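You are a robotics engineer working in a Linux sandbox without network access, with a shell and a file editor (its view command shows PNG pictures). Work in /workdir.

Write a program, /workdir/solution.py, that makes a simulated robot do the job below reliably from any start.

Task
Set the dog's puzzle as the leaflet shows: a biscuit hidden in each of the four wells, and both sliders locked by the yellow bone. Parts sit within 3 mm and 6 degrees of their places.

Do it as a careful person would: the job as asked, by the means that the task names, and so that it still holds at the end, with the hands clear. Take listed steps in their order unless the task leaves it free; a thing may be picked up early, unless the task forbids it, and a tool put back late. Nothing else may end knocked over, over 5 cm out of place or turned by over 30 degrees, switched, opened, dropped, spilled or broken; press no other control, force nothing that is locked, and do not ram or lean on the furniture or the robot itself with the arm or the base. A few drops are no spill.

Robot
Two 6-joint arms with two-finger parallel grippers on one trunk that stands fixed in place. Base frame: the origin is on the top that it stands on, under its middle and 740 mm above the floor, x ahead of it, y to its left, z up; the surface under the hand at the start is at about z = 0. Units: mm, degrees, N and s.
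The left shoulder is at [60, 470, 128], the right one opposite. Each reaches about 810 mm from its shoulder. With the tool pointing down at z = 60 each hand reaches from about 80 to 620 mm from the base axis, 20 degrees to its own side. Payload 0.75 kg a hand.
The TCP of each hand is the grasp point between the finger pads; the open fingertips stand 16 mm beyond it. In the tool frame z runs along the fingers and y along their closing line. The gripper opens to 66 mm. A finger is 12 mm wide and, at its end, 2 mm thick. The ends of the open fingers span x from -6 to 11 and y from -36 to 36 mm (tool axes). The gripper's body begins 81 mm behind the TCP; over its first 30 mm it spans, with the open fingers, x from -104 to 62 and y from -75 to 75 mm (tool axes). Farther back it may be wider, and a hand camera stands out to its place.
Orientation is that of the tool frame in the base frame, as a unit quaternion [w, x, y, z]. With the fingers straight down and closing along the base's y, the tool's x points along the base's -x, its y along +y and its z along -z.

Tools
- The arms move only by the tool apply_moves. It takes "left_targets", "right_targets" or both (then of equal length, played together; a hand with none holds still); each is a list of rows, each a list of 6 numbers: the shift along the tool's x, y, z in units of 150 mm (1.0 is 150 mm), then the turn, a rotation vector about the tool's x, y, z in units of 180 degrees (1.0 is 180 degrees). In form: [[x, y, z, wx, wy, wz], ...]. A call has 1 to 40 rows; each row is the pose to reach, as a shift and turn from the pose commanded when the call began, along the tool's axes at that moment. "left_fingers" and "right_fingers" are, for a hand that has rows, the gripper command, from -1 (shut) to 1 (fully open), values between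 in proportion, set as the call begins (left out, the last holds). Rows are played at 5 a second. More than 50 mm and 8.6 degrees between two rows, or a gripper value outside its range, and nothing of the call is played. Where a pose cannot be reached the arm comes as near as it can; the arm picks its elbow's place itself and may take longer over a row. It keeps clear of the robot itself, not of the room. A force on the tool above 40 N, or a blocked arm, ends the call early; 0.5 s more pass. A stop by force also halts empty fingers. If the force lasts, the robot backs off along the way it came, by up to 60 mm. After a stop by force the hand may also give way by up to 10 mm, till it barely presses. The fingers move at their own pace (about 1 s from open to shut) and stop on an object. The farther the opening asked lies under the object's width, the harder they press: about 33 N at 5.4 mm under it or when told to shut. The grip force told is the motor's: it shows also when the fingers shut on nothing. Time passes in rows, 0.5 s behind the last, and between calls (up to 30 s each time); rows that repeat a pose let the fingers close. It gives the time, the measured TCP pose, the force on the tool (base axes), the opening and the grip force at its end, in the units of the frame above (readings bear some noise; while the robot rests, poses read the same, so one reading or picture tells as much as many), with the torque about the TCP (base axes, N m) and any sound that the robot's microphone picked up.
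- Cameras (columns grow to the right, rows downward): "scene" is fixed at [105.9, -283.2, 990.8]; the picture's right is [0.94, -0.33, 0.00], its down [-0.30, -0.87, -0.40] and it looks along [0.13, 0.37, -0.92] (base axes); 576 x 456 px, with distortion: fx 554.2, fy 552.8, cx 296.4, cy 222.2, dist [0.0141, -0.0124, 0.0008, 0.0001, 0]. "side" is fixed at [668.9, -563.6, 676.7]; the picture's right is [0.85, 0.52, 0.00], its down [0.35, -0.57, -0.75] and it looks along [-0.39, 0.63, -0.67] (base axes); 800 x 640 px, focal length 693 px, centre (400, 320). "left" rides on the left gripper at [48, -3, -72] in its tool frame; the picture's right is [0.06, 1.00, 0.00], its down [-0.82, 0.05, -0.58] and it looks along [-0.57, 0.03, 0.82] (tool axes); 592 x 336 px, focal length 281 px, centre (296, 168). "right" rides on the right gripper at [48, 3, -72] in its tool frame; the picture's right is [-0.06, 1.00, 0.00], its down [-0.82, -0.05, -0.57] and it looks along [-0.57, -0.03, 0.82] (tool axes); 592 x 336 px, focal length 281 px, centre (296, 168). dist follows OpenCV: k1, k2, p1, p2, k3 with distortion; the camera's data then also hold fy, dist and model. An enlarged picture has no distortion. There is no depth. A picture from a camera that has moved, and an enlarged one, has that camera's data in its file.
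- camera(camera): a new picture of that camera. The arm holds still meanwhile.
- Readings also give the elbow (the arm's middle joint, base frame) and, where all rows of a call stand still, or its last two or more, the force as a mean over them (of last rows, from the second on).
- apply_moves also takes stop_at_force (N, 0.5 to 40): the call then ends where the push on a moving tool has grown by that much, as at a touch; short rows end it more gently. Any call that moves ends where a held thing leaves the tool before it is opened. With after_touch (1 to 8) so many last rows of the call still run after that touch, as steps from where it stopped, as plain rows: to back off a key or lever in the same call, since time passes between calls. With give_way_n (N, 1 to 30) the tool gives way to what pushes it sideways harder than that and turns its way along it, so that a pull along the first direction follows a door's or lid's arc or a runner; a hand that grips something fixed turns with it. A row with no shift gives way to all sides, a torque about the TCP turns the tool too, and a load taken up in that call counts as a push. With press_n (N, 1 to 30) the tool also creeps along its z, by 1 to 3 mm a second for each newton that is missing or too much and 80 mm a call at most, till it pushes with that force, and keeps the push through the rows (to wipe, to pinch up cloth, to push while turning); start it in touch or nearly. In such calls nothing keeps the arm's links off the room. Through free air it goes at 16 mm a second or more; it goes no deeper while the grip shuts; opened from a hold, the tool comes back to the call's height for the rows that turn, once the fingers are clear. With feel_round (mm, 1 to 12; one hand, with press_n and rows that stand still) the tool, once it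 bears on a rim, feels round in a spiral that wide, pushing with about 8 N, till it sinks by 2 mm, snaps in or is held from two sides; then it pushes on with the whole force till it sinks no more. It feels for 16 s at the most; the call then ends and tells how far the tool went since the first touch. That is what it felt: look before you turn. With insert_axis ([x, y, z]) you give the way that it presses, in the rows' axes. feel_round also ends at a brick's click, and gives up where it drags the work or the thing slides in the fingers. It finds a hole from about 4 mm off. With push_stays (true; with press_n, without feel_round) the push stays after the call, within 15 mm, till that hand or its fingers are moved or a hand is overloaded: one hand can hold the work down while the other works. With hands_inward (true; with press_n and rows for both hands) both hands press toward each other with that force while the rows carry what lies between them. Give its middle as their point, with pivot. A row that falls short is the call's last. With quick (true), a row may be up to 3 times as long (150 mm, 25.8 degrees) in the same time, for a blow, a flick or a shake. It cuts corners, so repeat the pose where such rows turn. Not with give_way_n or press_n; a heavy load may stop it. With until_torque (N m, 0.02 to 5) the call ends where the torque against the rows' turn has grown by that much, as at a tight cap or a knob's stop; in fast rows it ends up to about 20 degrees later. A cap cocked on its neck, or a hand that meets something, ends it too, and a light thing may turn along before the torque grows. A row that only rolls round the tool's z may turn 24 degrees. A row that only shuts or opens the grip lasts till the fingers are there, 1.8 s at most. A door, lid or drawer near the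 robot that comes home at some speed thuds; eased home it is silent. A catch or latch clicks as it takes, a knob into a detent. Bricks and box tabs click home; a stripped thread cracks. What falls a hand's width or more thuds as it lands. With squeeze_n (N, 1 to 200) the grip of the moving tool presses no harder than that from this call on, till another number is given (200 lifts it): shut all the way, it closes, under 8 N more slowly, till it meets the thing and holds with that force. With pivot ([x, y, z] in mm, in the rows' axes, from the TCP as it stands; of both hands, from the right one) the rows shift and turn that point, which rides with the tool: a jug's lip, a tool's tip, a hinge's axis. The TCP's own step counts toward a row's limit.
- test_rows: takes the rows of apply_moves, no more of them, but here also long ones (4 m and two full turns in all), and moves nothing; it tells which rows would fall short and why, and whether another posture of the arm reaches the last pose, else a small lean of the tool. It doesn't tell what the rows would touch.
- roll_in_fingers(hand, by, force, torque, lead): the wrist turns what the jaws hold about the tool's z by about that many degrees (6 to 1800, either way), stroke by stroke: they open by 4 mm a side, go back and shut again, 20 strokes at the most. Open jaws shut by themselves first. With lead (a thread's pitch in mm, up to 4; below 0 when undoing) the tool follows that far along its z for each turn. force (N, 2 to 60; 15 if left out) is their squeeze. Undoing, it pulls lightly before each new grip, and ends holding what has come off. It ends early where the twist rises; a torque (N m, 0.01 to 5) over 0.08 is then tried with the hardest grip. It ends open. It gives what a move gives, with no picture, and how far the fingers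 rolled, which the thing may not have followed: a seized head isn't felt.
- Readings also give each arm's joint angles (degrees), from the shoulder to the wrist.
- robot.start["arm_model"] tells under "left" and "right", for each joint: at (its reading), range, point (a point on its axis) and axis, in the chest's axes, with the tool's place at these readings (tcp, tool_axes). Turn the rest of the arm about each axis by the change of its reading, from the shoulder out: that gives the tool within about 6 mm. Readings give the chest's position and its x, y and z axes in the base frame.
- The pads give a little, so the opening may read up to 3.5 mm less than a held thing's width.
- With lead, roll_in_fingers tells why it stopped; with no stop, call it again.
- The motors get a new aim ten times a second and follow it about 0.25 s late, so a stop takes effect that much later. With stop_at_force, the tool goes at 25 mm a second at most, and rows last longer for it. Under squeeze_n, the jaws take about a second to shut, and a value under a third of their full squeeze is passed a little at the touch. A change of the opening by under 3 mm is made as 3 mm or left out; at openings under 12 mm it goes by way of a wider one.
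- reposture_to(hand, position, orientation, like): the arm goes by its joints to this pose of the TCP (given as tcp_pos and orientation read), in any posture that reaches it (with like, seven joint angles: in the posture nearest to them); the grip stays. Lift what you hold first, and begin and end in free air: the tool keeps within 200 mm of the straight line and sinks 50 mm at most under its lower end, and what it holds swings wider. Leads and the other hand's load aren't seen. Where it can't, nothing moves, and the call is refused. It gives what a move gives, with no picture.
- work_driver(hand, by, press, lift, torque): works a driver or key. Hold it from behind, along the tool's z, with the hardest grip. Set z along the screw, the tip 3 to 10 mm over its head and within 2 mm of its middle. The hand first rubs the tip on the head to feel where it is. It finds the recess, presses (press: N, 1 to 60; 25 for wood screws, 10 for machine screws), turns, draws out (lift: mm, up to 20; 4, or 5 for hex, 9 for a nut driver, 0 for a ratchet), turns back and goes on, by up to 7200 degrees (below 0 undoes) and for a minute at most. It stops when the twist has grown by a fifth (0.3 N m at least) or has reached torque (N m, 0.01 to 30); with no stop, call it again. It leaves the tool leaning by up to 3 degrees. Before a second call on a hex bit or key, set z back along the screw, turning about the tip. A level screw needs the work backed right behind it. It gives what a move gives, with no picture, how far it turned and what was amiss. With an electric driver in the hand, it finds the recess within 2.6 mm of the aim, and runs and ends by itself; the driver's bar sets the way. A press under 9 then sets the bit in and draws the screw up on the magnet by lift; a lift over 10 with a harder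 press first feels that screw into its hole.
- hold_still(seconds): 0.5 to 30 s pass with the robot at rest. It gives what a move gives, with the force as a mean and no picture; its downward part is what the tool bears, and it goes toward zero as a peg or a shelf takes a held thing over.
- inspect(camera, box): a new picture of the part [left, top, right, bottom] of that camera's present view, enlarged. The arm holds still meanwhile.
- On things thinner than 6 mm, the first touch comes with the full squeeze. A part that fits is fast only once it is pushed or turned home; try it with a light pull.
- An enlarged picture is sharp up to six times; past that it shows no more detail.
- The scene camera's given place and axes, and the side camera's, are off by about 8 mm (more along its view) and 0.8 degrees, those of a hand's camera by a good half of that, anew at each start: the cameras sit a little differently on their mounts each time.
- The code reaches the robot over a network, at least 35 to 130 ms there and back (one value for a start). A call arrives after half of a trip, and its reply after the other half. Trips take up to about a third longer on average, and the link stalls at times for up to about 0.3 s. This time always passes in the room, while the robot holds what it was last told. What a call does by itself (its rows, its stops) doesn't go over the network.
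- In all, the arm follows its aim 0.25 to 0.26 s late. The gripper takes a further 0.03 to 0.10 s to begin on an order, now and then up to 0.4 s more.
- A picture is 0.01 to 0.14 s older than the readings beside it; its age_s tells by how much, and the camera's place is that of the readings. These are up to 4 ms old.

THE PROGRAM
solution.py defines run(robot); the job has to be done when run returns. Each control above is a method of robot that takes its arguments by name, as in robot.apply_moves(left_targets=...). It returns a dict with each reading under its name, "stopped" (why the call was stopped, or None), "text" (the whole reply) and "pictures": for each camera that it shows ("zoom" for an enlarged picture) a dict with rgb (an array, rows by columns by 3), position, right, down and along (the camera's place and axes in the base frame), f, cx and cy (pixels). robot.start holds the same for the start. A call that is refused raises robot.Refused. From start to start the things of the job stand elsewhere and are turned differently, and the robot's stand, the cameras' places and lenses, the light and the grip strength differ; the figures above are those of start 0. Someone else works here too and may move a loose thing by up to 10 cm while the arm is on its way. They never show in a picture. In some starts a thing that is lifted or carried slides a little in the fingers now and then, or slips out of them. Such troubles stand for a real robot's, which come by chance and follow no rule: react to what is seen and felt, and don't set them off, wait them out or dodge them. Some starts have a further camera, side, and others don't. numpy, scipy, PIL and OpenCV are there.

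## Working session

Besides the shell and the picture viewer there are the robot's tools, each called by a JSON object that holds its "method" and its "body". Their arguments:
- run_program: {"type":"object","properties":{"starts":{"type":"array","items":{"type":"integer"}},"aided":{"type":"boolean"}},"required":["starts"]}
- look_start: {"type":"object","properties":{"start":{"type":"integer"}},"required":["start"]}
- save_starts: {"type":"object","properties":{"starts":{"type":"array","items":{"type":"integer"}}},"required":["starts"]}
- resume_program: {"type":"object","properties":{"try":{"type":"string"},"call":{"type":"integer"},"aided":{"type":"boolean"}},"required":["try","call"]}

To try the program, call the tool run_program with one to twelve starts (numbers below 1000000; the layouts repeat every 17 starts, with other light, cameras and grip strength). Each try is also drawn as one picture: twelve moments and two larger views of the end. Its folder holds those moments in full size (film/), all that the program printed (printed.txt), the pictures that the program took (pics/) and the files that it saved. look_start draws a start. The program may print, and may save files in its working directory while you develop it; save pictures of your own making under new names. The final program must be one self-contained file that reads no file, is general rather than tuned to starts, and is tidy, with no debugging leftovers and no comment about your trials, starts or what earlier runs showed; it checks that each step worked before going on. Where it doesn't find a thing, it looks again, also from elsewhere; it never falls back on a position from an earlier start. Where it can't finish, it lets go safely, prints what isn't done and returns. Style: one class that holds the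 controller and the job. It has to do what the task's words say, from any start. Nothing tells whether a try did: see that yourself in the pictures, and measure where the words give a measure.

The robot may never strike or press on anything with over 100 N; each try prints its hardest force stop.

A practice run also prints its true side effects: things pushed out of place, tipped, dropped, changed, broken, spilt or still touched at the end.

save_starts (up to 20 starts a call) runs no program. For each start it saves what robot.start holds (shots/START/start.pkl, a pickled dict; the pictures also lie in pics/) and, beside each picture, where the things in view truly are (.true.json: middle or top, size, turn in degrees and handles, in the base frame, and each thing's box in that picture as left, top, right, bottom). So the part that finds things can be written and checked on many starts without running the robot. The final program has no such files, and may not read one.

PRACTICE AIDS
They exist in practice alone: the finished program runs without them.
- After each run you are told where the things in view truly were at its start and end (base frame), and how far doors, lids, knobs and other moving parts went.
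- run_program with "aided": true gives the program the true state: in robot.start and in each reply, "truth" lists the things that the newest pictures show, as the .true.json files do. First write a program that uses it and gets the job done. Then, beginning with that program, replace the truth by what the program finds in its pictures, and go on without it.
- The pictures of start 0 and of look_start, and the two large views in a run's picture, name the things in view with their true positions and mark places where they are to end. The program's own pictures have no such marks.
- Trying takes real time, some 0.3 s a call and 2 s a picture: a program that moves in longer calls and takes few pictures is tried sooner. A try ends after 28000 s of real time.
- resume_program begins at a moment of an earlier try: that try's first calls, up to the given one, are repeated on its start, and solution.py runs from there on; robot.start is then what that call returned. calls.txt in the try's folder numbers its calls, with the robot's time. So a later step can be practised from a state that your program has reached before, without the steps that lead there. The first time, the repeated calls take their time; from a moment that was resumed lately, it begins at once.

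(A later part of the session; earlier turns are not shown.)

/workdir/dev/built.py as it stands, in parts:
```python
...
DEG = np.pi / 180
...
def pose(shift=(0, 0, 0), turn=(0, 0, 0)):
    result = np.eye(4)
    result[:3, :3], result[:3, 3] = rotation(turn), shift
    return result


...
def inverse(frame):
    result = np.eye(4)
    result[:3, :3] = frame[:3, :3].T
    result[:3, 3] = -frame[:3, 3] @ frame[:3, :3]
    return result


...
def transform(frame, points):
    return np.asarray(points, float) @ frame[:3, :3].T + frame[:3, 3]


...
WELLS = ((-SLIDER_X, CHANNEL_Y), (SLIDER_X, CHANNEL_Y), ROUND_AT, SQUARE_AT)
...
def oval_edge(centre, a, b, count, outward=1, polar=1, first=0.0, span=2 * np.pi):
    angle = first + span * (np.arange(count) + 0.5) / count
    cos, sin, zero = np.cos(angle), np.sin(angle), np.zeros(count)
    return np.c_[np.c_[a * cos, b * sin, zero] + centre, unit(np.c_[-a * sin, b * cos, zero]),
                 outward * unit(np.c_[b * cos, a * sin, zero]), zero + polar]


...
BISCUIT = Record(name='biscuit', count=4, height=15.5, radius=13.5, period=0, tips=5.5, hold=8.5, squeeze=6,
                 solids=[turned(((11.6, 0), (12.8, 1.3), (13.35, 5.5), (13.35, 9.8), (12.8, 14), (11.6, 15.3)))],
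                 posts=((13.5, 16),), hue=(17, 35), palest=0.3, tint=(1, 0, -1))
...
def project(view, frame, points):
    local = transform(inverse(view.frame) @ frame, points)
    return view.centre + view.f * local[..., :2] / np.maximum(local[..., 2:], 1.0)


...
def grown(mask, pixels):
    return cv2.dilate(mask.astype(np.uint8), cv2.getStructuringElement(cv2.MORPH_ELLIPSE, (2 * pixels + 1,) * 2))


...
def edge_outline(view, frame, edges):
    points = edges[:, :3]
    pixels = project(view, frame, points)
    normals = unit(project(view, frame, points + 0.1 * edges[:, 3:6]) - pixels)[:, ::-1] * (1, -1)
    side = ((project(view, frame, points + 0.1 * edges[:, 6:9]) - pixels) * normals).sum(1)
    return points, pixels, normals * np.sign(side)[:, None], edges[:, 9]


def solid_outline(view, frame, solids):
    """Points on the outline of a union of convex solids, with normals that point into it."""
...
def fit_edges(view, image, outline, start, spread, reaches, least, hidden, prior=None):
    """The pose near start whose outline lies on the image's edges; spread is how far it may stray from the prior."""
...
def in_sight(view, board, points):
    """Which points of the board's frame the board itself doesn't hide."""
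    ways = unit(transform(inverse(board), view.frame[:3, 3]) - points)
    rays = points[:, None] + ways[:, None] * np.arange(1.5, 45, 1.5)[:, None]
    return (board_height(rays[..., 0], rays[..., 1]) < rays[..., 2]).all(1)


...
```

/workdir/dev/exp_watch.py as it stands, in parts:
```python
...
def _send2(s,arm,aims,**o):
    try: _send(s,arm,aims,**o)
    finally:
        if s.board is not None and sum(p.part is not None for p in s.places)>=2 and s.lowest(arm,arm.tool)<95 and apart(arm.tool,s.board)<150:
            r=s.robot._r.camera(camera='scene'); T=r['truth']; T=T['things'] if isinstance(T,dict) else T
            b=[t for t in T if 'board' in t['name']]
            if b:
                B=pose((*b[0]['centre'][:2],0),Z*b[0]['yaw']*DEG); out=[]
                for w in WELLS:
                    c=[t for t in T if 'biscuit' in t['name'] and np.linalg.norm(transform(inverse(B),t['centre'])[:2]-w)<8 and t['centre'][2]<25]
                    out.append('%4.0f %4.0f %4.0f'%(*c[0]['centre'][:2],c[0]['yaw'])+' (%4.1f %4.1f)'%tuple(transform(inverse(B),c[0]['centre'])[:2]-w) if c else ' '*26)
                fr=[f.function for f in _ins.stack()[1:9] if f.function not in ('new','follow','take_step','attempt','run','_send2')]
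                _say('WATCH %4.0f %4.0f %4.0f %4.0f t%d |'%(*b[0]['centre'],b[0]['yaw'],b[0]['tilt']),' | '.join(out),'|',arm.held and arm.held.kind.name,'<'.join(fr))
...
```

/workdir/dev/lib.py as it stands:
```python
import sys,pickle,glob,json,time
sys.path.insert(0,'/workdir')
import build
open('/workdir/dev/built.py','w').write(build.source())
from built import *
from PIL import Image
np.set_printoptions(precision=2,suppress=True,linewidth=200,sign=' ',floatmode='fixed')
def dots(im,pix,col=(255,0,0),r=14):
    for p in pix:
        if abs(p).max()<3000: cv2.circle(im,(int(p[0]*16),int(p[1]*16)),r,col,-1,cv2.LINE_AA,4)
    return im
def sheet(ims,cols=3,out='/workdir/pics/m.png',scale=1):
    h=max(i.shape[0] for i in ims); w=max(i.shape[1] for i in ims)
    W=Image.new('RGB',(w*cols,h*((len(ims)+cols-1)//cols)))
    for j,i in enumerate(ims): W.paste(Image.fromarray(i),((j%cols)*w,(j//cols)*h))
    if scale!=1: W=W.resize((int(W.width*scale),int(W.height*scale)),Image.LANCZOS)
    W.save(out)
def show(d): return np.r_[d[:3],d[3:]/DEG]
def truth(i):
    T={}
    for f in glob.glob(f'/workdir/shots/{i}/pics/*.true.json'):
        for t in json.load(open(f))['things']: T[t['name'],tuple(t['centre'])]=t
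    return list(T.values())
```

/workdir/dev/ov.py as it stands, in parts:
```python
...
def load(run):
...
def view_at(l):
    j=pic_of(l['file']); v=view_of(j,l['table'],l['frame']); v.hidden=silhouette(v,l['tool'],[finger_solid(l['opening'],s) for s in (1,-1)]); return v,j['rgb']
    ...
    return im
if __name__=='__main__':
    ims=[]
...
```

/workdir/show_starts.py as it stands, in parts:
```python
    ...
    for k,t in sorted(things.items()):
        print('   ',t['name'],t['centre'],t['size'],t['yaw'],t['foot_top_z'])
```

{"method": "run_program", "body": {"starts": [0,1,3,4,5,6,7,8,9,12,13,106], "aided": true}}

```text
start 0: the program ran to its end; ended at 285 s after 175 calls; force stops 0; side effects: none; picture: runs/038_start0/film.png
truly, at the start (base frame, mm): dog puzzle board middle [356.0, 23.0, 21.0], turned -84.0 degrees; dog biscuit middle [188.0, 38.0, 8.0], turned -76.0 degrees; dog biscuit middle [165.0, 224.0, 8.0], turned 82.0 degrees; dog biscuit middle [162.0, 106.0, 8.0], turned 42.0 degrees; dog biscuit middle [262.0, 236.0, 8.0], turned 154.0 degrees; blue slider middle [369.0, 212.0, 18.0], turned 172.0 degrees; blue slider middle [378.0, -181.0, 18.0], turned -9.0 degrees; yellow bone block middle [193.0, -121.0, 17.0], turned 39.0 degrees; red round cover middle [471.0, -257.0, 26.0], turned 173.0 degrees; green square cover middle [506.0, 126.0, 20.0], turned -180.0 degrees; leaflet middle [645.0, 67.0, 133.0], turned -90.0 degrees
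truly, at the end (base frame, mm): dog puzzle board middle [356.0, 23.0, 21.0], turned -84.0 degrees; dog biscuit middle [322.0, -39.0, 22.0], turned -88.0 degrees; dog biscuit middle [394.0, 82.0, 22.0], turned -164.0 degrees; dog biscuit middle [407.0, -28.0, 17.0], turned 11.0 degrees; dog biscuit middle [313.0, 71.0, 17.0], turned -15.0 degrees; blue slider middle [369.0, 212.0, 18.0], turned 172.0 degrees; blue slider middle [378.0, -181.0, 18.0], turned -9.0 degrees; yellow bone block middle [193.0, -121.0, 17.0], turned 39.0 degrees; red round cover middle [471.0, -257.0, 26.0], turned 173.0 degrees; green square cover middle [506.0, 126.0, 20.0], turned -180.0 degrees; leaflet middle [645.0, 67.0, 133.0], turned -90.0 degrees

start 1: the program ran to its end; ended at 304 s after 185 calls; force stops 0; side effects: none; picture: runs/038_start1/film.png
truly, at the start (base frame, mm): dog puzzle board middle [352.0, 49.0, 21.0], turned 12.0 degrees; dog biscuit middle [307.0, -190.0, 8.0], turned 6.0 degrees; dog biscuit middle [252.0, -252.0, 8.0], turned -2.0 degrees; dog biscuit middle [-2.0, -146.0, 8.0], turned 12.0 degrees; dog biscuit middle [4.0, -205.0, 8.0], turned 139.0 degrees; blue slider middle [108.0, -156.0, 18.0], turned 151.0 degrees; blue slider middle [82.0, 304.0, 18.0], turned 2.0 degrees; yellow bone block middle [198.0, 274.0, 17.0], turned 86.0 degrees; red round cover middle [151.0, 90.0, 26.0], turned 155.0 degrees; green square cover middle [378.0, -196.0, 20.0], turned -8.0 degrees
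truly, at the end (base frame, mm): dog puzzle board middle [352.0, 49.0, 21.0], turned 12.0 degrees; dog biscuit middle [290.0, 83.0, 17.0], turned 41.0 degrees; dog biscuit middle [392.0, 107.0, 22.0], turned 35.0 degrees; dog biscuit middle [418.0, 19.0, 17.0], turned -174.0 degrees; dog biscuit middle [309.0, -5.0, 17.0], turned 119.0 degrees; blue slider middle [108.0, -156.0, 18.0], turned 151.0 degrees; blue slider middle [82.0, 304.0, 18.0], turned 2.0 degrees; yellow bone block middle [198.0, 274.0, 17.0], turned 86.0 degrees; red round cover middle [151.0, 90.0, 26.0], turned 155.0 degrees; green square cover middle [378.0, -196.0, 20.0], turned -8.0 degrees
Setback: the biscuit is not where it was

start 3: the program ran to its end; ended at 247 s after 166 calls; force stops 0; side effects: none; picture: runs/038_start3/film.png
truly, at the start (base frame, mm): dog puzzle board middle [193.0, 9.0, 21.0], turned 164.0 degrees; dog biscuit middle [121.0, 205.0, 8.0], turned 95.0 degrees; dog biscuit middle [125.0, 264.0, 8.0], turned -52.0 degrees; dog biscuit middle [229.0, 206.0, 8.0], turned 66.0 degrees; dog biscuit middle [208.0, 302.0, 8.0], turned 133.0 degrees; blue slider middle [306.0, 243.0, 18.0], turned 1.0 degrees; blue slider middle [251.0, -254.0, 18.0], turned -129.0 degrees; yellow bone block middle [284.0, -352.0, 17.0], turned 164.0 degrees; red round cover middle [405.0, -160.0, 26.0], turned 14.0 degrees; green square cover middle [347.0, 386.0, 20.0], turned 133.0 degrees; leaflet middle [563.0, 181.0, 133.0], turned -71.0 degrees
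truly, at the end (base frame, mm): dog puzzle board middle [193.0, 9.0, 21.0], turned 164.0 degrees; dog biscuit middle [259.0, 30.0, 22.0], turned -118.0 degrees; dog biscuit middle [149.0, 63.0, 22.0], turned -85.0 degrees; dog biscuit middle [132.0, -23.0, 22.0], turned -176.0 degrees; dog biscuit middle [231.0, -52.0, 22.0], turned -114.0 degrees; blue slider middle [306.0, 243.0, 18.0], turned 1.0 degrees; blue slider middle [251.0, -254.0, 18.0], turned -129.0 degrees; yellow bone block middle [284.0, -352.0, 17.0], turned 164.0 degrees; red round cover middle [405.0, -160.0, 26.0], turned 14.0 degrees; green square cover middle [347.0, 386.0, 20.0], turned 133.0 degrees; leaflet middle [563.0, 181.0, 133.0], turned -71.0 degrees

start 4: the program ran to its end; ended at 261 s after 168 calls; force stops 0; side effects: none; picture: runs/038_start4/film.png
truly, at the start (base frame, mm): dog puzzle board middle [213.0, -97.0, 21.0], turned -180.0 degrees; dog biscuit middle [355.0, 61.0, 8.0], turned 12.0 degrees; dog biscuit middle [285.0, 185.0, 8.0], turned 50.0 degrees; dog biscuit middle [432.0, 24.0, 8.0], turned -33.0 degrees; dog biscuit middle [388.0, 210.0, 8.0], turned -165.0 degrees; blue slider middle [463.0, 124.0, 18.0], turned -3.0 degrees; blue slider middle [340.0, -245.0, 18.0], turned 166.0 degrees; yellow bone block middle [132.0, -323.0, 17.0], turned -28.0 degrees; red round cover middle [242.0, -277.0, 26.0], turned 33.0 degrees; green square cover middle [316.0, 308.0, 20.0], turned -15.0 degrees; leaflet middle [631.0, -97.0, 133.0], turned -90.0 degrees
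truly, at the end (base frame, mm): dog puzzle board middle [213.0, -97.0, 21.0], turned -180.0 degrees; dog biscuit middle [160.0, -58.0, 22.0], turned 63.0 degrees; dog biscuit middle [159.0, -142.0, 22.0], turned 110.0 degrees; dog biscuit middle [267.0, -143.0, 24.0], turned -144.0 degrees; dog biscuit middle [269.0, -57.0, 22.0], turned -166.0 degrees; blue slider middle [463.0, 124.0, 18.0], turned -3.0 degrees; blue slider middle [340.0, -245.0, 18.0], turned 166.0 degrees; yellow bone block middle [132.0, -323.0, 17.0], turned -28.0 degrees; red round cover middle [242.0, -277.0, 26.0], turned 33.0 degrees; green square cover middle [316.0, 308.0, 20.0], turned -15.0 degrees

start 5: the program ran to its end; ended at 267 s after 166 calls; force stops 0; side effects: none; picture: runs/038_start5/film.png
truly, at the start (base frame, mm): dog puzzle board middle [245.0, 10.0, 21.0], turned 137.0 degrees; dog biscuit middle [234.0, 221.0, 8.0], turned -103.0 degrees; dog biscuit middle [253.0, 272.0, 8.0], turned -14.0 degrees; dog biscuit middle [315.0, 250.0, 8.0], turned -86.0 degrees; dog biscuit middle [373.0, 280.0, 8.0], turned 67.0 degrees; blue slider middle [477.0, 101.0, 18.0], turned 114.0 degrees; blue slider middle [299.0, -316.0, 18.0], turned 159.0 degrees; yellow bone block middle [198.0, -230.0, 17.0], turned 177.0 degrees; red round cover middle [479.0, -200.0, 26.0], turned 169.0 degrees; green square cover middle [468.0, 314.0, 20.0], turned -37.0 degrees; leaflet middle [662.0, 50.0, 133.0], turned -82.0 degrees
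truly, at the end (base frame, mm): dog puzzle board middle [245.0, 10.0, 21.0], turned 137.0 degrees; dog biscuit middle [251.0, -58.0, 17.0], turned -101.0 degrees; dog biscuit middle [235.0, 75.0, 17.0], turned -74.0 degrees; dog biscuit middle [173.0, 16.0, 22.0], turned 27.0 degrees; dog biscuit middle [312.0, -1.0, 17.0], turned 137.0 degrees; blue slider middle [477.0, 101.0, 18.0], turned 114.0 degrees; blue slider middle [299.0, -316.0, 18.0], turned 159.0 degrees; yellow bone block middle [198.0, -230.0, 17.0], turned 177.0 degrees; red round cover middle [479.0, -200.0, 26.0], turned 169.0 degrees; green square cover middle [468.0, 314.0, 20.0], turned -37.0 degrees; leaflet middle [662.0, 50.0, 133.0], turned -82.0 degrees

start 6: the program ran to its end; ended at 284 s after 173 calls; force stops 0; side effects: none; picture: runs/038_start6/film.png
truly, at the start (base frame, mm): dog puzzle board middle [235.0, -42.0, 21.0], turned 28.0 degrees; dog biscuit middle [186.0, 129.0, 8.0], turned -64.0 degrees; dog biscuit middle [148.0, 283.0, 8.0], turned -57.0 degrees; dog biscuit middle [322.0, 209.0, 8.0], turned 60.0 degrees; dog biscuit middle [291.0, 309.0, 8.0], turned 67.0 degrees; blue slider middle [438.0, 224.0, 18.0], turned 110.0 degrees; blue slider middle [304.0, -372.0, 18.0], turned 136.0 degrees; yellow bone block middle [493.0, -245.0, 17.0], turned 25.0 degrees; red round cover middle [210.0, -317.0, 26.0], turned -109.0 degrees; green square cover middle [359.0, 300.0, 20.0], turned -30.0 degrees; leaflet middle [640.0, 60.0, 133.0], turned -96.0 degrees
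truly, at the end (base frame, mm): dog puzzle board middle [235.0, -42.0, 21.0], turned 28.0 degrees; dog biscuit middle [203.0, -104.0, 22.0], turned 70.0 degrees; dog biscuit middle [259.0, 26.0, 22.0], turned 66.0 degrees; dog biscuit middle [300.0, -49.0, 17.0], turned 68.0 degrees; dog biscuit middle [168.0, -28.0, 17.0], turned -115.0 degrees; blue slider middle [438.0, 224.0, 18.0], turned 110.0 degrees; blue slider middle [304.0, -372.0, 18.0], turned 136.0 degrees; yellow bone block middle [493.0, -245.0, 17.0], turned 25.0 degrees; red round cover middle [210.0, -317.0, 26.0], turned -109.0 degrees; green square cover middle [359.0, 300.0, 20.0], turned -30.0 degrees

start 7: the program ran to its end; ended at 308 s after 195 calls; force stops 0; side effects: none; picture: runs/038_start7/film.png
truly, at the start (base frame, mm): dog puzzle board middle [308.0, -64.0, 21.0], turned -180.0 degrees; dog biscuit middle [265.0, 106.0, 8.0], turned -91.0 degrees; dog biscuit middle [206.0, 140.0, 8.0], turned 158.0 degrees; dog biscuit middle [258.0, 166.0, 8.0], turned -132.0 degrees; dog biscuit middle [198.0, 251.0, 8.0], turned 165.0 degrees; blue slider middle [418.0, 126.0, 18.0], turned -173.0 degrees; blue slider middle [283.0, -294.0, 18.0], turned -17.0 degrees; yellow bone block middle [160.0, -241.0, 17.0], turned 74.0 degrees; red round cover middle [380.0, -206.0, 26.0], turned 110.0 degrees; green square cover middle [304.0, 319.0, 20.0], turned 172.0 degrees; leaflet middle [586.0, -112.0, 133.0], turned -97.0 degrees
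truly, at the end (base frame, mm): dog puzzle board middle [308.0, -64.0, 21.0], turned -180.0 degrees; dog biscuit middle [360.0, -121.0, 37.0], turned -118.0 degrees; dog biscuit middle [256.0, -107.0, 17.0], turned -174.0 degrees; dog biscuit middle [252.0, -26.0, 17.0], turned -127.0 degrees; dog biscuit middle [365.0, -25.0, 17.0], turned -12.0 degrees; blue slider middle [418.0, 126.0, 18.0], turned -173.0 degrees; blue slider middle [283.0, -294.0, 18.0], turned -17.0 degrees; yellow bone block middle [160.0, -241.0, 17.0], turned 74.0 degrees; red round cover middle [380.0, -206.0, 26.0], turned 110.0 degrees; green square cover middle [304.0, 319.0, 20.0], turned 172.0 degrees; leaflet middle [586.0, -112.0, 133.0], turned -97.0 degrees
Setback: the biscuit is not where it was

start 8: the program ran to its end; ended at 259 s after 167 calls; force stops 0; side effects: none; picture: runs/038_start8/film.png
truly, at the start (base frame, mm): dog puzzle board middle [219.0, 12.0, 21.0], turned -11.0 degrees; dog biscuit middle [234.0, 201.0, 8.0], turned 77.0 degrees; dog biscuit middle [251.0, 265.0, 8.0], turned -53.0 degrees; dog biscuit middle [325.0, 179.0, 8.0], turned 2.0 degrees; dog biscuit middle [332.0, 294.0, 8.0], turned 102.0 degrees; blue slider middle [462.0, 129.0, 18.0], turned -60.0 degrees; blue slider middle [325.0, -422.0, 18.0], turned -52.0 degrees; yellow bone block middle [292.0, -294.0, 17.0], turned 104.0 degrees; red round cover middle [209.0, -146.0, 26.0], turned 95.0 degrees; green square cover middle [494.0, 214.0, 20.0], turned -106.0 degrees; leaflet middle [632.0, -152.0, 133.0], turned -104.0 degrees
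truly, at the end (base frame, mm): dog puzzle board middle [219.0, 12.0, 21.0], turned -11.0 degrees; dog biscuit middle [278.0, 48.0, 22.0], turned -3.0 degrees; dog biscuit middle [176.0, 69.0, 24.0], turned 37.0 degrees; dog biscuit middle [267.0, -36.0, 17.0], turned -60.0 degrees; dog biscuit middle [159.0, -16.0, 22.0], turned -132.0 degrees; blue slider middle [462.0, 129.0, 18.0], turned -60.0 degrees; blue slider middle [325.0, -422.0, 18.0], turned -52.0 degrees; yellow bone block middle [292.0, -294.0, 17.0], turned 104.0 degrees; red round cover middle [209.0, -146.0, 26.0], turned 95.0 degrees; green square cover middle [494.0, 214.0, 20.0], turned -106.0 degrees; leaflet middle [632.0, -152.0, 133.0], turned -104.0 degrees

start 9: the program ran to its end; ended at 296 s after 189 calls; force stops 0; side effects: none; picture: runs/038_start9/film.png
truly, at the start (base frame, mm): dog puzzle board middle [368.0, -108.0, 21.0], turned -82.0 degrees; dog biscuit middle [175.0, -35.0, 8.0], turned 164.0 degrees; dog biscuit middle [244.0, 60.0, 8.0], turned 101.0 degrees; dog biscuit middle [443.0, 80.0, 8.0], turned -125.0 degrees; dog biscuit middle [336.0, 221.0, 8.0], turned -55.0 degrees; blue slider middle [377.0, 89.0, 18.0], turned 0.0 degrees; blue slider middle [347.0, -320.0, 18.0], turned 90.0 degrees; yellow bone block middle [458.0, -429.0, 17.0], turned -22.0 degrees; red round cover middle [160.0, -248.0, 26.0], turned -90.0 degrees; green square cover middle [357.0, 294.0, 20.0], turned -133.0 degrees; leaflet middle [640.0, -10.0, 133.0], turned -76.0 degrees
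truly, at the end (base frame, mm): dog puzzle board middle [368.0, -108.0, 21.0], turned -82.0 degrees; dog biscuit middle [335.0, -168.0, 17.0], turned 44.0 degrees; dog biscuit middle [322.0, -59.0, 22.0], turned -83.0 degrees; dog biscuit middle [409.0, -54.0, 17.0], turned -175.0 degrees; dog biscuit middle [420.0, -153.0, 22.0], turned 118.0 degrees; blue slider middle [377.0, 89.0, 18.0], turned 0.0 degrees; blue slider middle [347.0, -320.0, 18.0], turned 90.0 degrees; yellow bone block middle [458.0, -429.0, 17.0], turned -22.0 degrees; red round cover middle [160.0, -248.0, 26.0], turned -90.0 degrees; green square cover middle [357.0, 294.0, 20.0], turned -133.0 degrees; leaflet middle [640.0, -10.0, 133.0], turned -76.0 degrees

start 12: the program ran to its end; ended at 263 s after 165 calls; force stops 0; side effects: none; picture: runs/038_start12/film.png
truly, at the start (base frame, mm): dog puzzle board middle [295.0, 9.0, 21.0], turned -174.0 degrees; dog biscuit middle [180.0, 155.0, 8.0], turned -140.0 degrees; dog biscuit middle [254.0, 338.0, 8.0], turned -41.0 degrees; dog biscuit middle [251.0, 205.0, 8.0], turned -80.0 degrees; dog biscuit middle [289.0, 280.0, 8.0], turned 64.0 degrees; blue slider middle [505.0, 149.0, 18.0], turned -60.0 degrees; blue slider middle [253.0, -388.0, 18.0], turned -45.0 degrees; yellow bone block middle [286.0, -164.0, 17.0], turned 7.0 degrees; red round cover middle [485.0, -65.0, 26.0], turned 178.0 degrees; green square cover middle [416.0, 348.0, 20.0], turned -142.0 degrees; leaflet middle [673.0, -35.0, 133.0], turned -88.0 degrees
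truly, at the end (base frame, mm): dog puzzle board middle [295.0, 9.0, 21.0], turned -174.0 degrees; dog biscuit middle [353.0, -29.0, 22.0], turned 167.0 degrees; dog biscuit middle [345.0, 54.0, 22.0], turned -142.0 degrees; dog biscuit middle [247.0, -43.0, 17.0], turned 26.0 degrees; dog biscuit middle [234.0, 44.0, 22.0], turned 75.0 degrees; blue slider middle [505.0, 149.0, 18.0], turned -60.0 degrees; blue slider middle [253.0, -388.0, 18.0], turned -45.0 degrees; yellow bone block middle [286.0, -164.0, 17.0], turned 7.0 degrees; red round cover middle [485.0, -65.0, 26.0], turned 178.0 degrees; green square cover middle [416.0, 348.0, 20.0], turned -142.0 degrees; leaflet middle [673.0, -35.0, 133.0], turned -88.0 degrees

start 13: the program ran to its end; ended at 304 s after 191 calls; force stops 0; side effects: none; picture: runs/038_start13/film.png
truly, at the start (base frame, mm): dog puzzle board middle [331.0, -130.0, 21.0], turned -94.0 degrees; dog biscuit middle [212.0, 79.0, 8.0], turned -113.0 degrees; dog biscuit middle [144.0, 50.0, 8.0], turned 153.0 degrees; dog biscuit middle [166.0, -25.0, 8.0], turned 37.0 degrees; dog biscuit middle [250.0, 286.0, 8.0], turned -1.0 degrees; blue slider middle [498.0, 14.0, 18.0], turned 82.0 degrees; blue slider middle [367.0, -310.0, 18.0], turned -156.0 degrees; yellow bone block middle [250.0, -350.0, 17.0], turned 14.0 degrees; red round cover middle [501.0, -265.0, 26.0], turned -178.0 degrees; green square cover middle [365.0, 98.0, 20.0], turned 153.0 degrees; leaflet middle [658.0, -146.0, 133.0], turned -88.0 degrees
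truly, at the end (base frame, mm): dog puzzle board middle [331.0, -130.0, 21.0], turned -94.0 degrees; dog biscuit middle [375.0, -186.0, 17.0], turned -148.0 degrees; dog biscuit middle [296.0, -71.0, 17.0], turned 34.0 degrees; dog biscuit middle [286.0, -184.0, 22.0], turned -111.0 degrees; dog biscuit middle [382.0, -80.0, 17.0], turned 111.0 degrees; blue slider middle [498.0, 14.0, 18.0], turned 82.0 degrees; blue slider middle [367.0, -310.0, 18.0], turned -156.0 degrees; yellow bone block middle [250.0, -350.0, 17.0], turned 14.0 degrees; red round cover middle [501.0, -265.0, 26.0], turned -178.0 degrees; green square cover middle [365.0, 98.0, 20.0], turned 153.0 degrees; leaflet middle [658.0, -146.0, 133.0], turned -88.0 degrees
Setback: the biscuit is no longer where it was

start 106: the program ran to its end; ended at 291 s after 180 calls; force stops 0; side effects: none; picture: runs/038_start106/film.png
truly, at the start (base frame, mm): dog puzzle board middle [213.0, -97.0, 21.0], turned -180.0 degrees; dog biscuit middle [355.0, 61.0, 8.0], turned 12.0 degrees; dog biscuit middle [285.0, 185.0, 8.0], turned 50.0 degrees; dog biscuit middle [432.0, 24.0, 8.0], turned -33.0 degrees; dog biscuit middle [388.0, 210.0, 8.0], turned -165.0 degrees; blue slider middle [463.0, 124.0, 18.0], turned -3.0 degrees; blue slider middle [340.0, -245.0, 18.0], turned 166.0 degrees; yellow bone block middle [132.0, -323.0, 17.0], turned -28.0 degrees; red round cover middle [242.0, -277.0, 26.0], turned 33.0 degrees; green square cover middle [316.0, 308.0, 20.0], turned -15.0 degrees; leaflet middle [631.0, -97.0, 133.0], turned -90.0 degrees
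truly, at the end (base frame, mm): dog puzzle board middle [213.0, -97.0, 21.0], turned -180.0 degrees; dog biscuit middle [157.0, -59.0, 22.0], turned -154.0 degrees; dog biscuit middle [162.0, -146.0, 17.0], turned 131.0 degrees; dog biscuit middle [263.0, -144.0, 24.0], turned -73.0 degrees; dog biscuit middle [266.0, -57.0, 22.0], turned 112.0 degrees; blue slider middle [463.0, 124.0, 18.0], turned -3.0 degrees; blue slider middle [340.0, -245.0, 18.0], turned 166.0 degrees; yellow bone block middle [132.0, -323.0, 17.0], turned -28.0 degrees; red round cover middle [242.0, -277.0, 26.0], turned 33.0 degrees; green square cover middle [316.0, 308.0, 20.0], turned -15.0 degrees
Setback: the biscuit is no longer where it was
```

```bash
cd /workdir/dev && cat > fall.py <<'E'
from ov import *
def cases(pat='038'):
    out=[]
    for d in sorted(glob.glob(f'/workdir/runs/{pat}_start*')):
        run=d.split('/')[-1]; L,m=load(run)
        for r in pickle.load(open(d+'/fall.pkl','rb')):
            t=None
            for c,ok,B,T in r['calls']:
                b=next((x for x in T if 'board' in x['name']),None)
                if not b: continue
                TB=pose((*b['centre'][:2],0),Z*b['yaw']*DEG)
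                for x in T:
                    if 'biscuit' in x['name']:
                        p=transform(inverse(TB),x['centre'])
                        if np.linalg.norm(p[:2]-WELLS[r['well']])<25: t=dict(p=p-np.r_[WELLS[r['well']],0],tilt=x['tilt'],yaw=x['yaw']-b['yaw'],size=x['size'],z=x['foot_top_z'])
            out.append(dict(run=run,well=r['well'],true=t,looks=[(L[c],ok,B) for c,ok,B,T in r['calls']]))
    return out
def crop(v,im,B,k,px=170,mm=26):
    P=np.r_[WELLS[k],26]; c=project(v,B,P); s=px/2/(mm*v.f/transform(inverse(v.frame)@B,P)[2])
    M=np.array([[s,0,px/2-s*c[0]],[0,s,px/2-s*c[1]]]); return cv2.warpAffine(im,M,(px,px),flags=cv2.INTER_CUBIC),M
if __name__=='__main__':
    C=[c for c in cases() if c['true'] and c['true']['p'][2]>18]; ims=[]
    for i,c in enumerate(C):
        print(i,c['run'],c['well'],c['true'],[ok for _,ok,_ in c['looks']])
        for l,ok,B in (c['looks']+c['looks'])[:4]:
            v,im=view_at(l); x,_=crop(v,im,B,c['well'],120); cv2.putText(x,str(i),(2,12),0,.45,(255,0,0),1); ims.append(x)
    sheet(ims,12)
E
python3 fall.py
```

```text
0 038_start0 1 {'p': array([ 2.61, -0.29, 22.00]), 'tilt': 90, 'yaw': -4.0, 'size': [26.0, 26.0, 16.0], 'z': [5.0, 40.0]} [True, True, True, True]
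1 038_start0 2 {'p': array([-2.70, -2.04, 22.00]), 'tilt': 90, 'yaw': -80.0, 'size': [26.0, 26.0, 16.0], 'z': [3.0, 40.0]} [True, True, True, True]
2 038_start1 3 {'p': array([-0.82,  2.42, 22.00]), 'tilt': 90, 'yaw': 23.0, 'size': [26.0, 26.0, 16.0], 'z': [4.0, 41.0]} [True, True, True, True]
3 038_start106 1 {'p': array([  0.50,   2.00,  22.00]), 'tilt': 90, 'yaw': 26.0, 'size': [26.0, 26.0, 16.0], 'z': [4.0, 41.0]} [True, True, True, True]
4 038_start106 0 {'p': array([  2.50,   0.00,  22.00]), 'tilt': 90, 'yaw': 292.0, 'size': [26.0, 26.0, 16.0], 'z': [4.0, 41.0]} [True, True, True, True]
5 038_start106 2 {'p': array([  2.00,   1.00,  24.00]), 'tilt': 109, 'yaw': 107.0, 'size': [26.0, 26.0, 16.0], 'z': [4.0, 44.0]} [True, True, True, True]
6 038_start12 1 {'p': array([ 1.51, -1.18, 22.00]), 'tilt': 90, 'yaw': 249.0, 'size': [26.0, 26.0, 16.0], 'z': [6.0, 39.0]} [True, True, True, True]
7 038_start12 0 {'p': array([  1.07,   0.47,  22.00]), 'tilt': 90, 'yaw': 32.0, 'size': [26.0, 26.0, 16.0], 'z': [6.0, 38.0]} [True, True, True, True]
8 038_start12 2 {'p': array([-1.71, -2.15, 22.00]), 'tilt': 90, 'yaw': 341.0, 'size': [26.0, 26.0, 16.0], 'z': [4.0, 40.0]} [True, True, True, True]
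9 038_start13 1 {'p': array([ 1.51, -1.12, 22.00]), 'tilt': 90, 'yaw': -17.0, 'size': [26.0, 26.0, 16.0], 'z': [5.0, 40.0]} [True, True, True, True]
10 038_start3 1 {'p': array([  1.68,   0.22,  22.00]), 'tilt': 90, 'yaw': -249.0, 'size': [26.0, 26.0, 16.0], 'z': [6.0, 38.0]} [True, True, True, True]
11 038_start3 0 {'p': array([-2.15,  1.62, 22.00]), 'tilt': 90, 'yaw': -282.0, 'size': [26.0, 26.0, 16.0], 'z': [9.0, 36.0]} [True, True, True, True]
12 038_start3 3 {'p': array([-2.18,  1.57, 22.00]), 'tilt': 90, 'yaw': -340.0, 'size': [26.0, 26.0, 16.0], 'z': [6.0, 38.0]} [True, True, True, True]
13 038_start3 2 {'p': array([-1.34,  2.16, 22.00]), 'tilt': 90, 'yaw': -278.0, 'size': [26.0, 26.0, 16.0], 'z': [6.0, 38.0]} [True, True, True, True]
14 038_start4 1 {'p': array([-2.50,  1.00, 22.00]), 'tilt': 90, 'yaw': 243.0, 'size': [26.0, 26.0, 16.0], 'z': [4.0, 40.0]} [True, True, True, True]
15 038_start4 0 {'p': array([-0.50,  0.00, 22.00]), 'tilt': 90, 'yaw': 14.0, 'size': [26.0, 26.0, 16.0], 'z': [3.0, 40.0]} [True, True, True, True]
16 038_start4 2 {'p': array([-2.00,  0.00, 24.00]), 'tilt': 135, 'yaw': 36.0, 'size': [26.0, 26.0, 16.0], 'z': [5.0, 43.0]} [True, True, True, True]
17 038_start4 3 {'p': array([ 2.00, -1.00, 22.00]), 'tilt': 90, 'yaw': 290.0, 'size': [26.0, 26.0, 16.0], 'z': [6.0, 38.0]} [True, True, True, True]
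18 038_start5 3 {'p': array([ 4.75, -1.28, 22.00]), 'tilt': 90, 'yaw': -110.0, 'size': [26.0, 26.0, 16.0], 'z': [5.0, 39.0]} [True, True, True, True]
19 038_start6 3 {'p': array([  1.11,   2.77,  22.00]), 'tilt': 90, 'yaw': 38.0, 'size': [26.0, 26.0, 16.0], 'z': [6.0, 38.0]} [True, True, True, True]
20 038_start6 0 {'p': array([-1.86,  0.28, 22.00]), 'tilt': 90, 'yaw': 42.0, 'size': [26.0, 26.0, 16.0], 'z': [4.0, 40.0]} [True, True, True, True]
21 038_start7 2 {'p': array([  0.00,  11.00,  37.00]), 'tilt': 0, 'yaw': 62.0, 'size': [26.0, 26.0, 16.0], 'z': [29.0, 45.0]} [True, True, True, True]
22 038_start8 2 {'p': array([-1.09,  1.75, 24.00]), 'tilt': 111, 'yaw': 48.0, 'size': [26.0, 26.0, 16.0], 'z': [7.0, 41.0]} [True, True, True, True]
23 038_start8 3 {'p': array([-0.95,  0.60, 22.00]), 'tilt': 90, 'yaw': 8.0, 'size': [26.0, 26.0, 16.0], 'z': [9.0, 36.0]} [True, True, True, True]
24 038_start8 0 {'p': array([  1.95,   1.07,  22.00]), 'tilt': 90, 'yaw': -121.0, 'size': [26.0, 26.0, 16.0], 'z': [5.0, 39.0]} [True, True, True, True]
25 038_start9 0 {'p': array([  0.57,   1.27,  22.00]), 'tilt': 90, 'yaw': -1.0, 'size': [26.0, 26.0, 16.0], 'z': [7.0, 38.0]} [True, True, True, True]
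26 038_start9 3 {'p': array([-0.20, -0.77, 22.00]), 'tilt': 90, 'yaw': 200.0, 'size': [26.0, 26.0, 16.0], 'z': [6.0, 38.0]} [True, True, True, True]
```

View /workdir/pics/m.png

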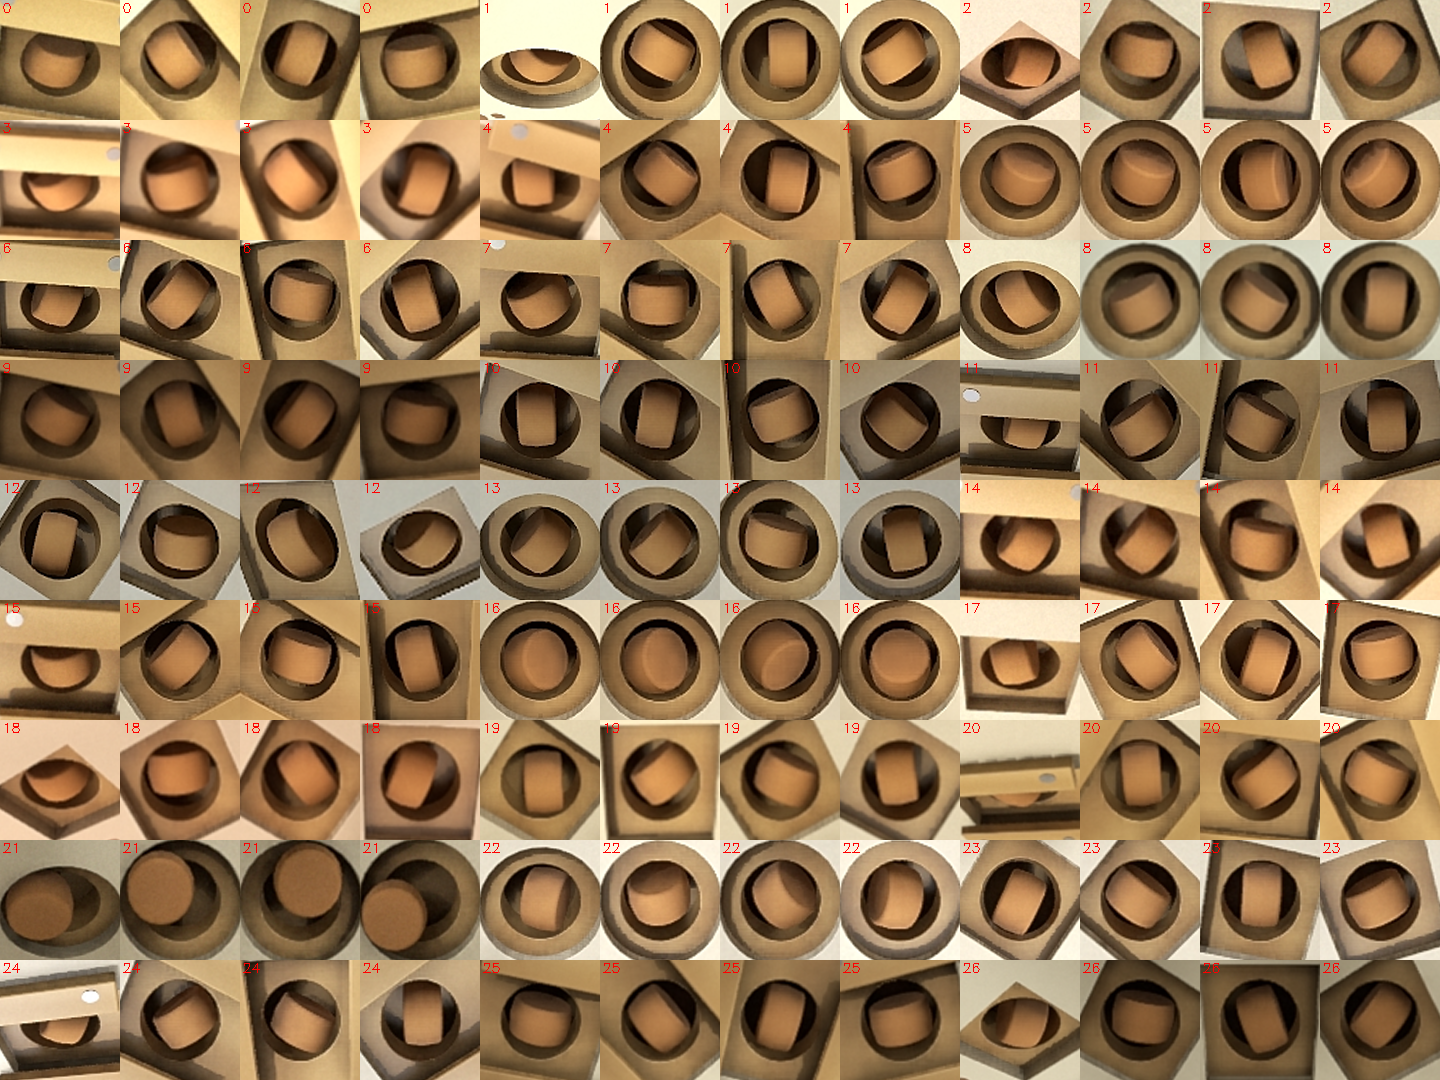

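```bash
cd /workdir/dev && cat > t_up.py <<'E'
from fall import *
def fit_upended(view, board, middle, tips=(90,65,45)):
    band = np.vstack([oval_edge((0, 0, z), 12.4, 12.4, 48) for z in (0.8, 14.5)])
    outward, band[:, 6:9] = band[:, 6:9].copy(), np.repeat([Z, -Z], 48, 0)

    def outline(frame):
        facing = ((transform(inverse(frame), view.frame[:3, 3]) - band[:, :3]) * outward).sum(1) > 0
        rims = edge_outline(view, frame, band[facing])
        sil = solid_outline(view, frame, BISCUIT.solids)
        side = (abs(sil[0][:,2]-7.65)<6)
        rows = [np.concatenate([a, b[side]]) for a, b in zip(rims, sil)]
        seen = in_sight(view, board, transform(inverse(board) @ frame, rows[0]))
        return [row[seen] for row in rows]

    starts = [board @ pose(middle + Z*(2*(tip<90)), Z * yaw * DEG) @ pose(Y*shift, turn=X * tip * DEG) @ pose(-7.65 * Z)
              for tip in tips for yaw in range(0, 180 if tip==90 else 360, 20) for shift in ((-3,0,3) if tip==90 else (0,))]
    hidden = grown(view.hidden, 3)
    fits=[fit_edges(view, view.rgb, outline, s, np.array([SP,SP,2.5,3*DEG,3*DEG,.1*DEG]), (4, 3, 2, 2), 0.05, hidden) for s in starts]
    return fits,outline
SP=1
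def desc(B,k,f):
    at=inverse(B)@f.pose; a=at[:3,2]*np.sign(at[2,2]); return np.r_[transform(at,Z*7.65)-np.r_[WELLS[k],0],np.arctan2(a[1],a[0])/DEG%180,np.arccos(a[2])/DEG]
if __name__=='__main__':
    C=[c for c in cases() if c['true'] and c['true']['p'][2]>18]; ims=[]; t0=time.time()
    for i,c in enumerate(C):
        o=''
        for l,ok,B in c['looks'][1:]:
            v,im=view_at(l); fits,outline=fit_upended(v,B,np.r_[WELLS[c['well']],22.3]); f=max(fits,key=lambda f:f.count*f.share)
            o+=' | %4.1f %4.1f %4.1f a%3.0f t%2.0f'%tuple(desc(B,c['well'],f))+' %.2f %d'%(f.share,f.count)
            x,M=crop(v,im,B,c['well'],120); dots(x,outline(f.pose)[1]@M[:,:2].T+M[:,2],(0,255,255),12); cv2.putText(x,str(i),(2,12),0,.45,(255,0,0),1); ims.append(x)
        t=c['true']; print('%2d'%i,'%4.1f %4.1f'%tuple(t['p'][:2]),'a%3.0f t%3d'%((t['yaw']+90)%180,t['tilt']),o)
    sheet(ims,12); print(time.time()-t0)
E
OMP_NUM_THREADS=1 python3 t_up.py
```

```text
 0  2.6 -0.3 a 86 t 90  |  0.2 -0.5 22.3 a108 t90 0.54 34 |  0.1  0.6 22.8 a 88 t87 0.53 33 |  2.1  0.4 22.3 a 87 t87 0.69 44
 1 -2.7 -2.0 a 10 t 90  | -0.0 -0.6 24.2 a  8 t68 0.63 41 | -1.7 -1.0 21.9 a 10 t89 0.57 36 | -2.7 -1.1 22.6 a  7 t89 0.61 40
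 2 -0.8  2.4 a113 t 90  | -0.9  1.6 22.5 a129 t89 0.56 36 |  0.2 -1.4 23.8 a 29 t65 0.50 32 | -1.1  2.9 21.5 a112 t88 0.58 36
 3  0.5  2.0 a116 t 90  |  0.7  1.7 22.6 a113 t87 0.63 40 |  0.6  2.0 21.8 a114 t87 0.72 47 |  0.5  1.9 22.9 a111 t88 0.59 37
 4  2.5  0.0 a 22 t 90  |  3.0  0.6 22.3 a 29 t90 0.64 41 |  2.6  0.4 22.9 a 28 t87 0.68 44 |  0.9 -0.4 23.8 a 28 t65 0.67 42
 5  2.0  1.0 a 17 t109  |  2.7  2.0 24.8 a 48 t66 0.66 42 |  2.8  2.0 25.2 a 48 t66 0.62 38 |  2.5  1.7 24.5 a 48 t67 0.65 41
 6  1.5 -1.2 a159 t 90  |  1.9 -0.9 22.4 a154 t89 0.65 41 |  1.9 -0.6 22.1 a155 t88 0.69 44 |  1.0 -0.5 22.8 a154 t86 0.68 43
 7  1.1  0.5 a122 t 90  |  0.5  1.0 22.2 a114 t90 0.62 40 |  0.3  0.9 21.9 a128 t89 0.65 41 |  0.3  1.0 22.4 a113 t90 0.55 35
 8 -1.7 -2.1 a 71 t 90  | -0.9 -2.6 22.0 a 85 t90 0.60 37 | -1.0  0.9 24.3 a 92 t46 0.58 34 | -1.2 -0.6 22.1 a 73 t88 0.66 41
 9  1.5 -1.1 a 73 t 90  |  0.8 -2.5 22.2 a 91 t88 0.50 30 |  1.2 -0.4 21.5 a 72 t87 0.70 45 |  1.2 -1.2 22.9 a 72 t87 0.66 42
10  1.7  0.2 a 21 t 90  |  2.0 -0.0 22.3 a 13 t89 0.60 38 |  2.0 -0.1 22.3 a 13 t90 0.69 46 |  1.5  0.1 22.2 a 27 t90 0.62 39
11 -2.2  1.6 a168 t 90  | -1.4  1.3 22.5 a168 t89 0.66 43 | -1.3  1.2 22.2 a168 t90 0.70 44 | -2.9  1.7 22.8 a169 t88 0.53 34
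12 -2.2  1.6 a110 t 90  | -1.9  1.4 22.1 a108 t87 0.74 46 | -2.2  1.8 21.7 a108 t86 0.86 54 | -2.0 -0.5 24.6 a 68 t47 0.80 51
13 -1.3  2.2 a172 t 90  | -0.2  1.6 22.9 a171 t89 0.67 42 | -1.3  2.1 22.2 a172 t87 0.72 46 | -1.9  1.8 23.0 a171 t88 0.52 32
14 -2.5  1.0 a153 t 90  | -0.2  0.4 22.3 a 31 t90 0.50 31 |  0.7 -0.7 22.1 a152 t88 0.56 36 | -1.2  0.5 22.5 a 30 t89 0.48 31
15 -0.5  0.0 a104 t 90  | -0.4  0.5 21.8 a110 t89 0.73 46 | -1.0  1.1 22.7 a109 t88 0.65 42 | -0.8  0.7 22.3 a108 t89 0.73 46
16 -2.0  0.0 a126 t135  | -1.9  0.2 23.0 a128 t89 0.65 42 | -1.6  0.2 23.4 a152 t43 0.68 43 | -2.5  0.5 22.9 a170 t45 0.65 40
17  2.0 -1.0 a 20 t 90  |  3.4  0.2 22.1 a 27 t90 0.59 38 |  2.9  0.1 22.5 a 24 t89 0.66 42 |  2.3 -0.1 22.1 a 12 t90 0.73 47
18  4.7 -1.3 a160 t 90  |  0.6 -0.0 24.2 a150 t67 0.53 34 |  4.2 -1.4 22.4 a167 t88 0.61 36 |  1.6 -0.1 22.5 a111 t88 0.48 30
19  1.1  2.8 a128 t 90  |  1.4  1.8 22.5 a 68 t89 0.56 35 |  0.3  3.3 22.1 a111 t89 0.47 29 | -1.5 -1.0 22.7 a127 t89 0.43 27
20 -1.9  0.3 a132 t 90  |  0.8 -0.3 22.1 a 28 t89 0.50 33 | -1.2 -0.8 22.0 a132 t88 0.58 39 | -1.8 -0.5 22.7 a129 t87 0.67 43
21  0.0 11.0 a152 t  0  | -1.4  2.9 21.8 a130 t88 0.28 17 | -0.2  2.7 22.0 a 52 t89 0.41 24 |  3.6  0.4 22.3 a 10 t89 0.30 19
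22 -1.1  1.7 a138 t111  |  0.2  0.0 21.6 a131 t85 0.75 47 |  0.1  0.6 21.7 a131 t85 0.68 43 | -1.8  2.0 24.6 a148 t66 0.56 35
23 -1.0  0.6 a 98 t 90  | -1.0 -0.8 21.9 a 92 t90 0.70 44 | -0.7 -1.1 21.7 a 93 t89 0.57 36 | -1.2 -0.5 22.3 a 92 t90 0.70 45
24  1.9  1.1 a149 t 90  | -0.1  0.9 22.0 a 48 t89 0.52 34 |  2.2  0.7 22.0 a151 t89 0.51 32 |  2.2  0.6 21.6 a150 t88 0.46 27
25  0.6  1.3 a 89 t 90  |  0.4  0.8 23.9 a 87 t67 0.64 41 | -0.1 -0.2 21.8 a 89 t88 0.66 42 | -0.1  0.2 22.3 a 89 t87 0.61 39
26 -0.2 -0.8 a110 t 90  | -0.3 -1.8 22.1 a110 t88 0.65 42 | -0.5 -1.9 22.1 a108 t86 0.65 41 | -0.6 -0.7 22.0 a109 t88 0.61 39
40.539905071258545
```

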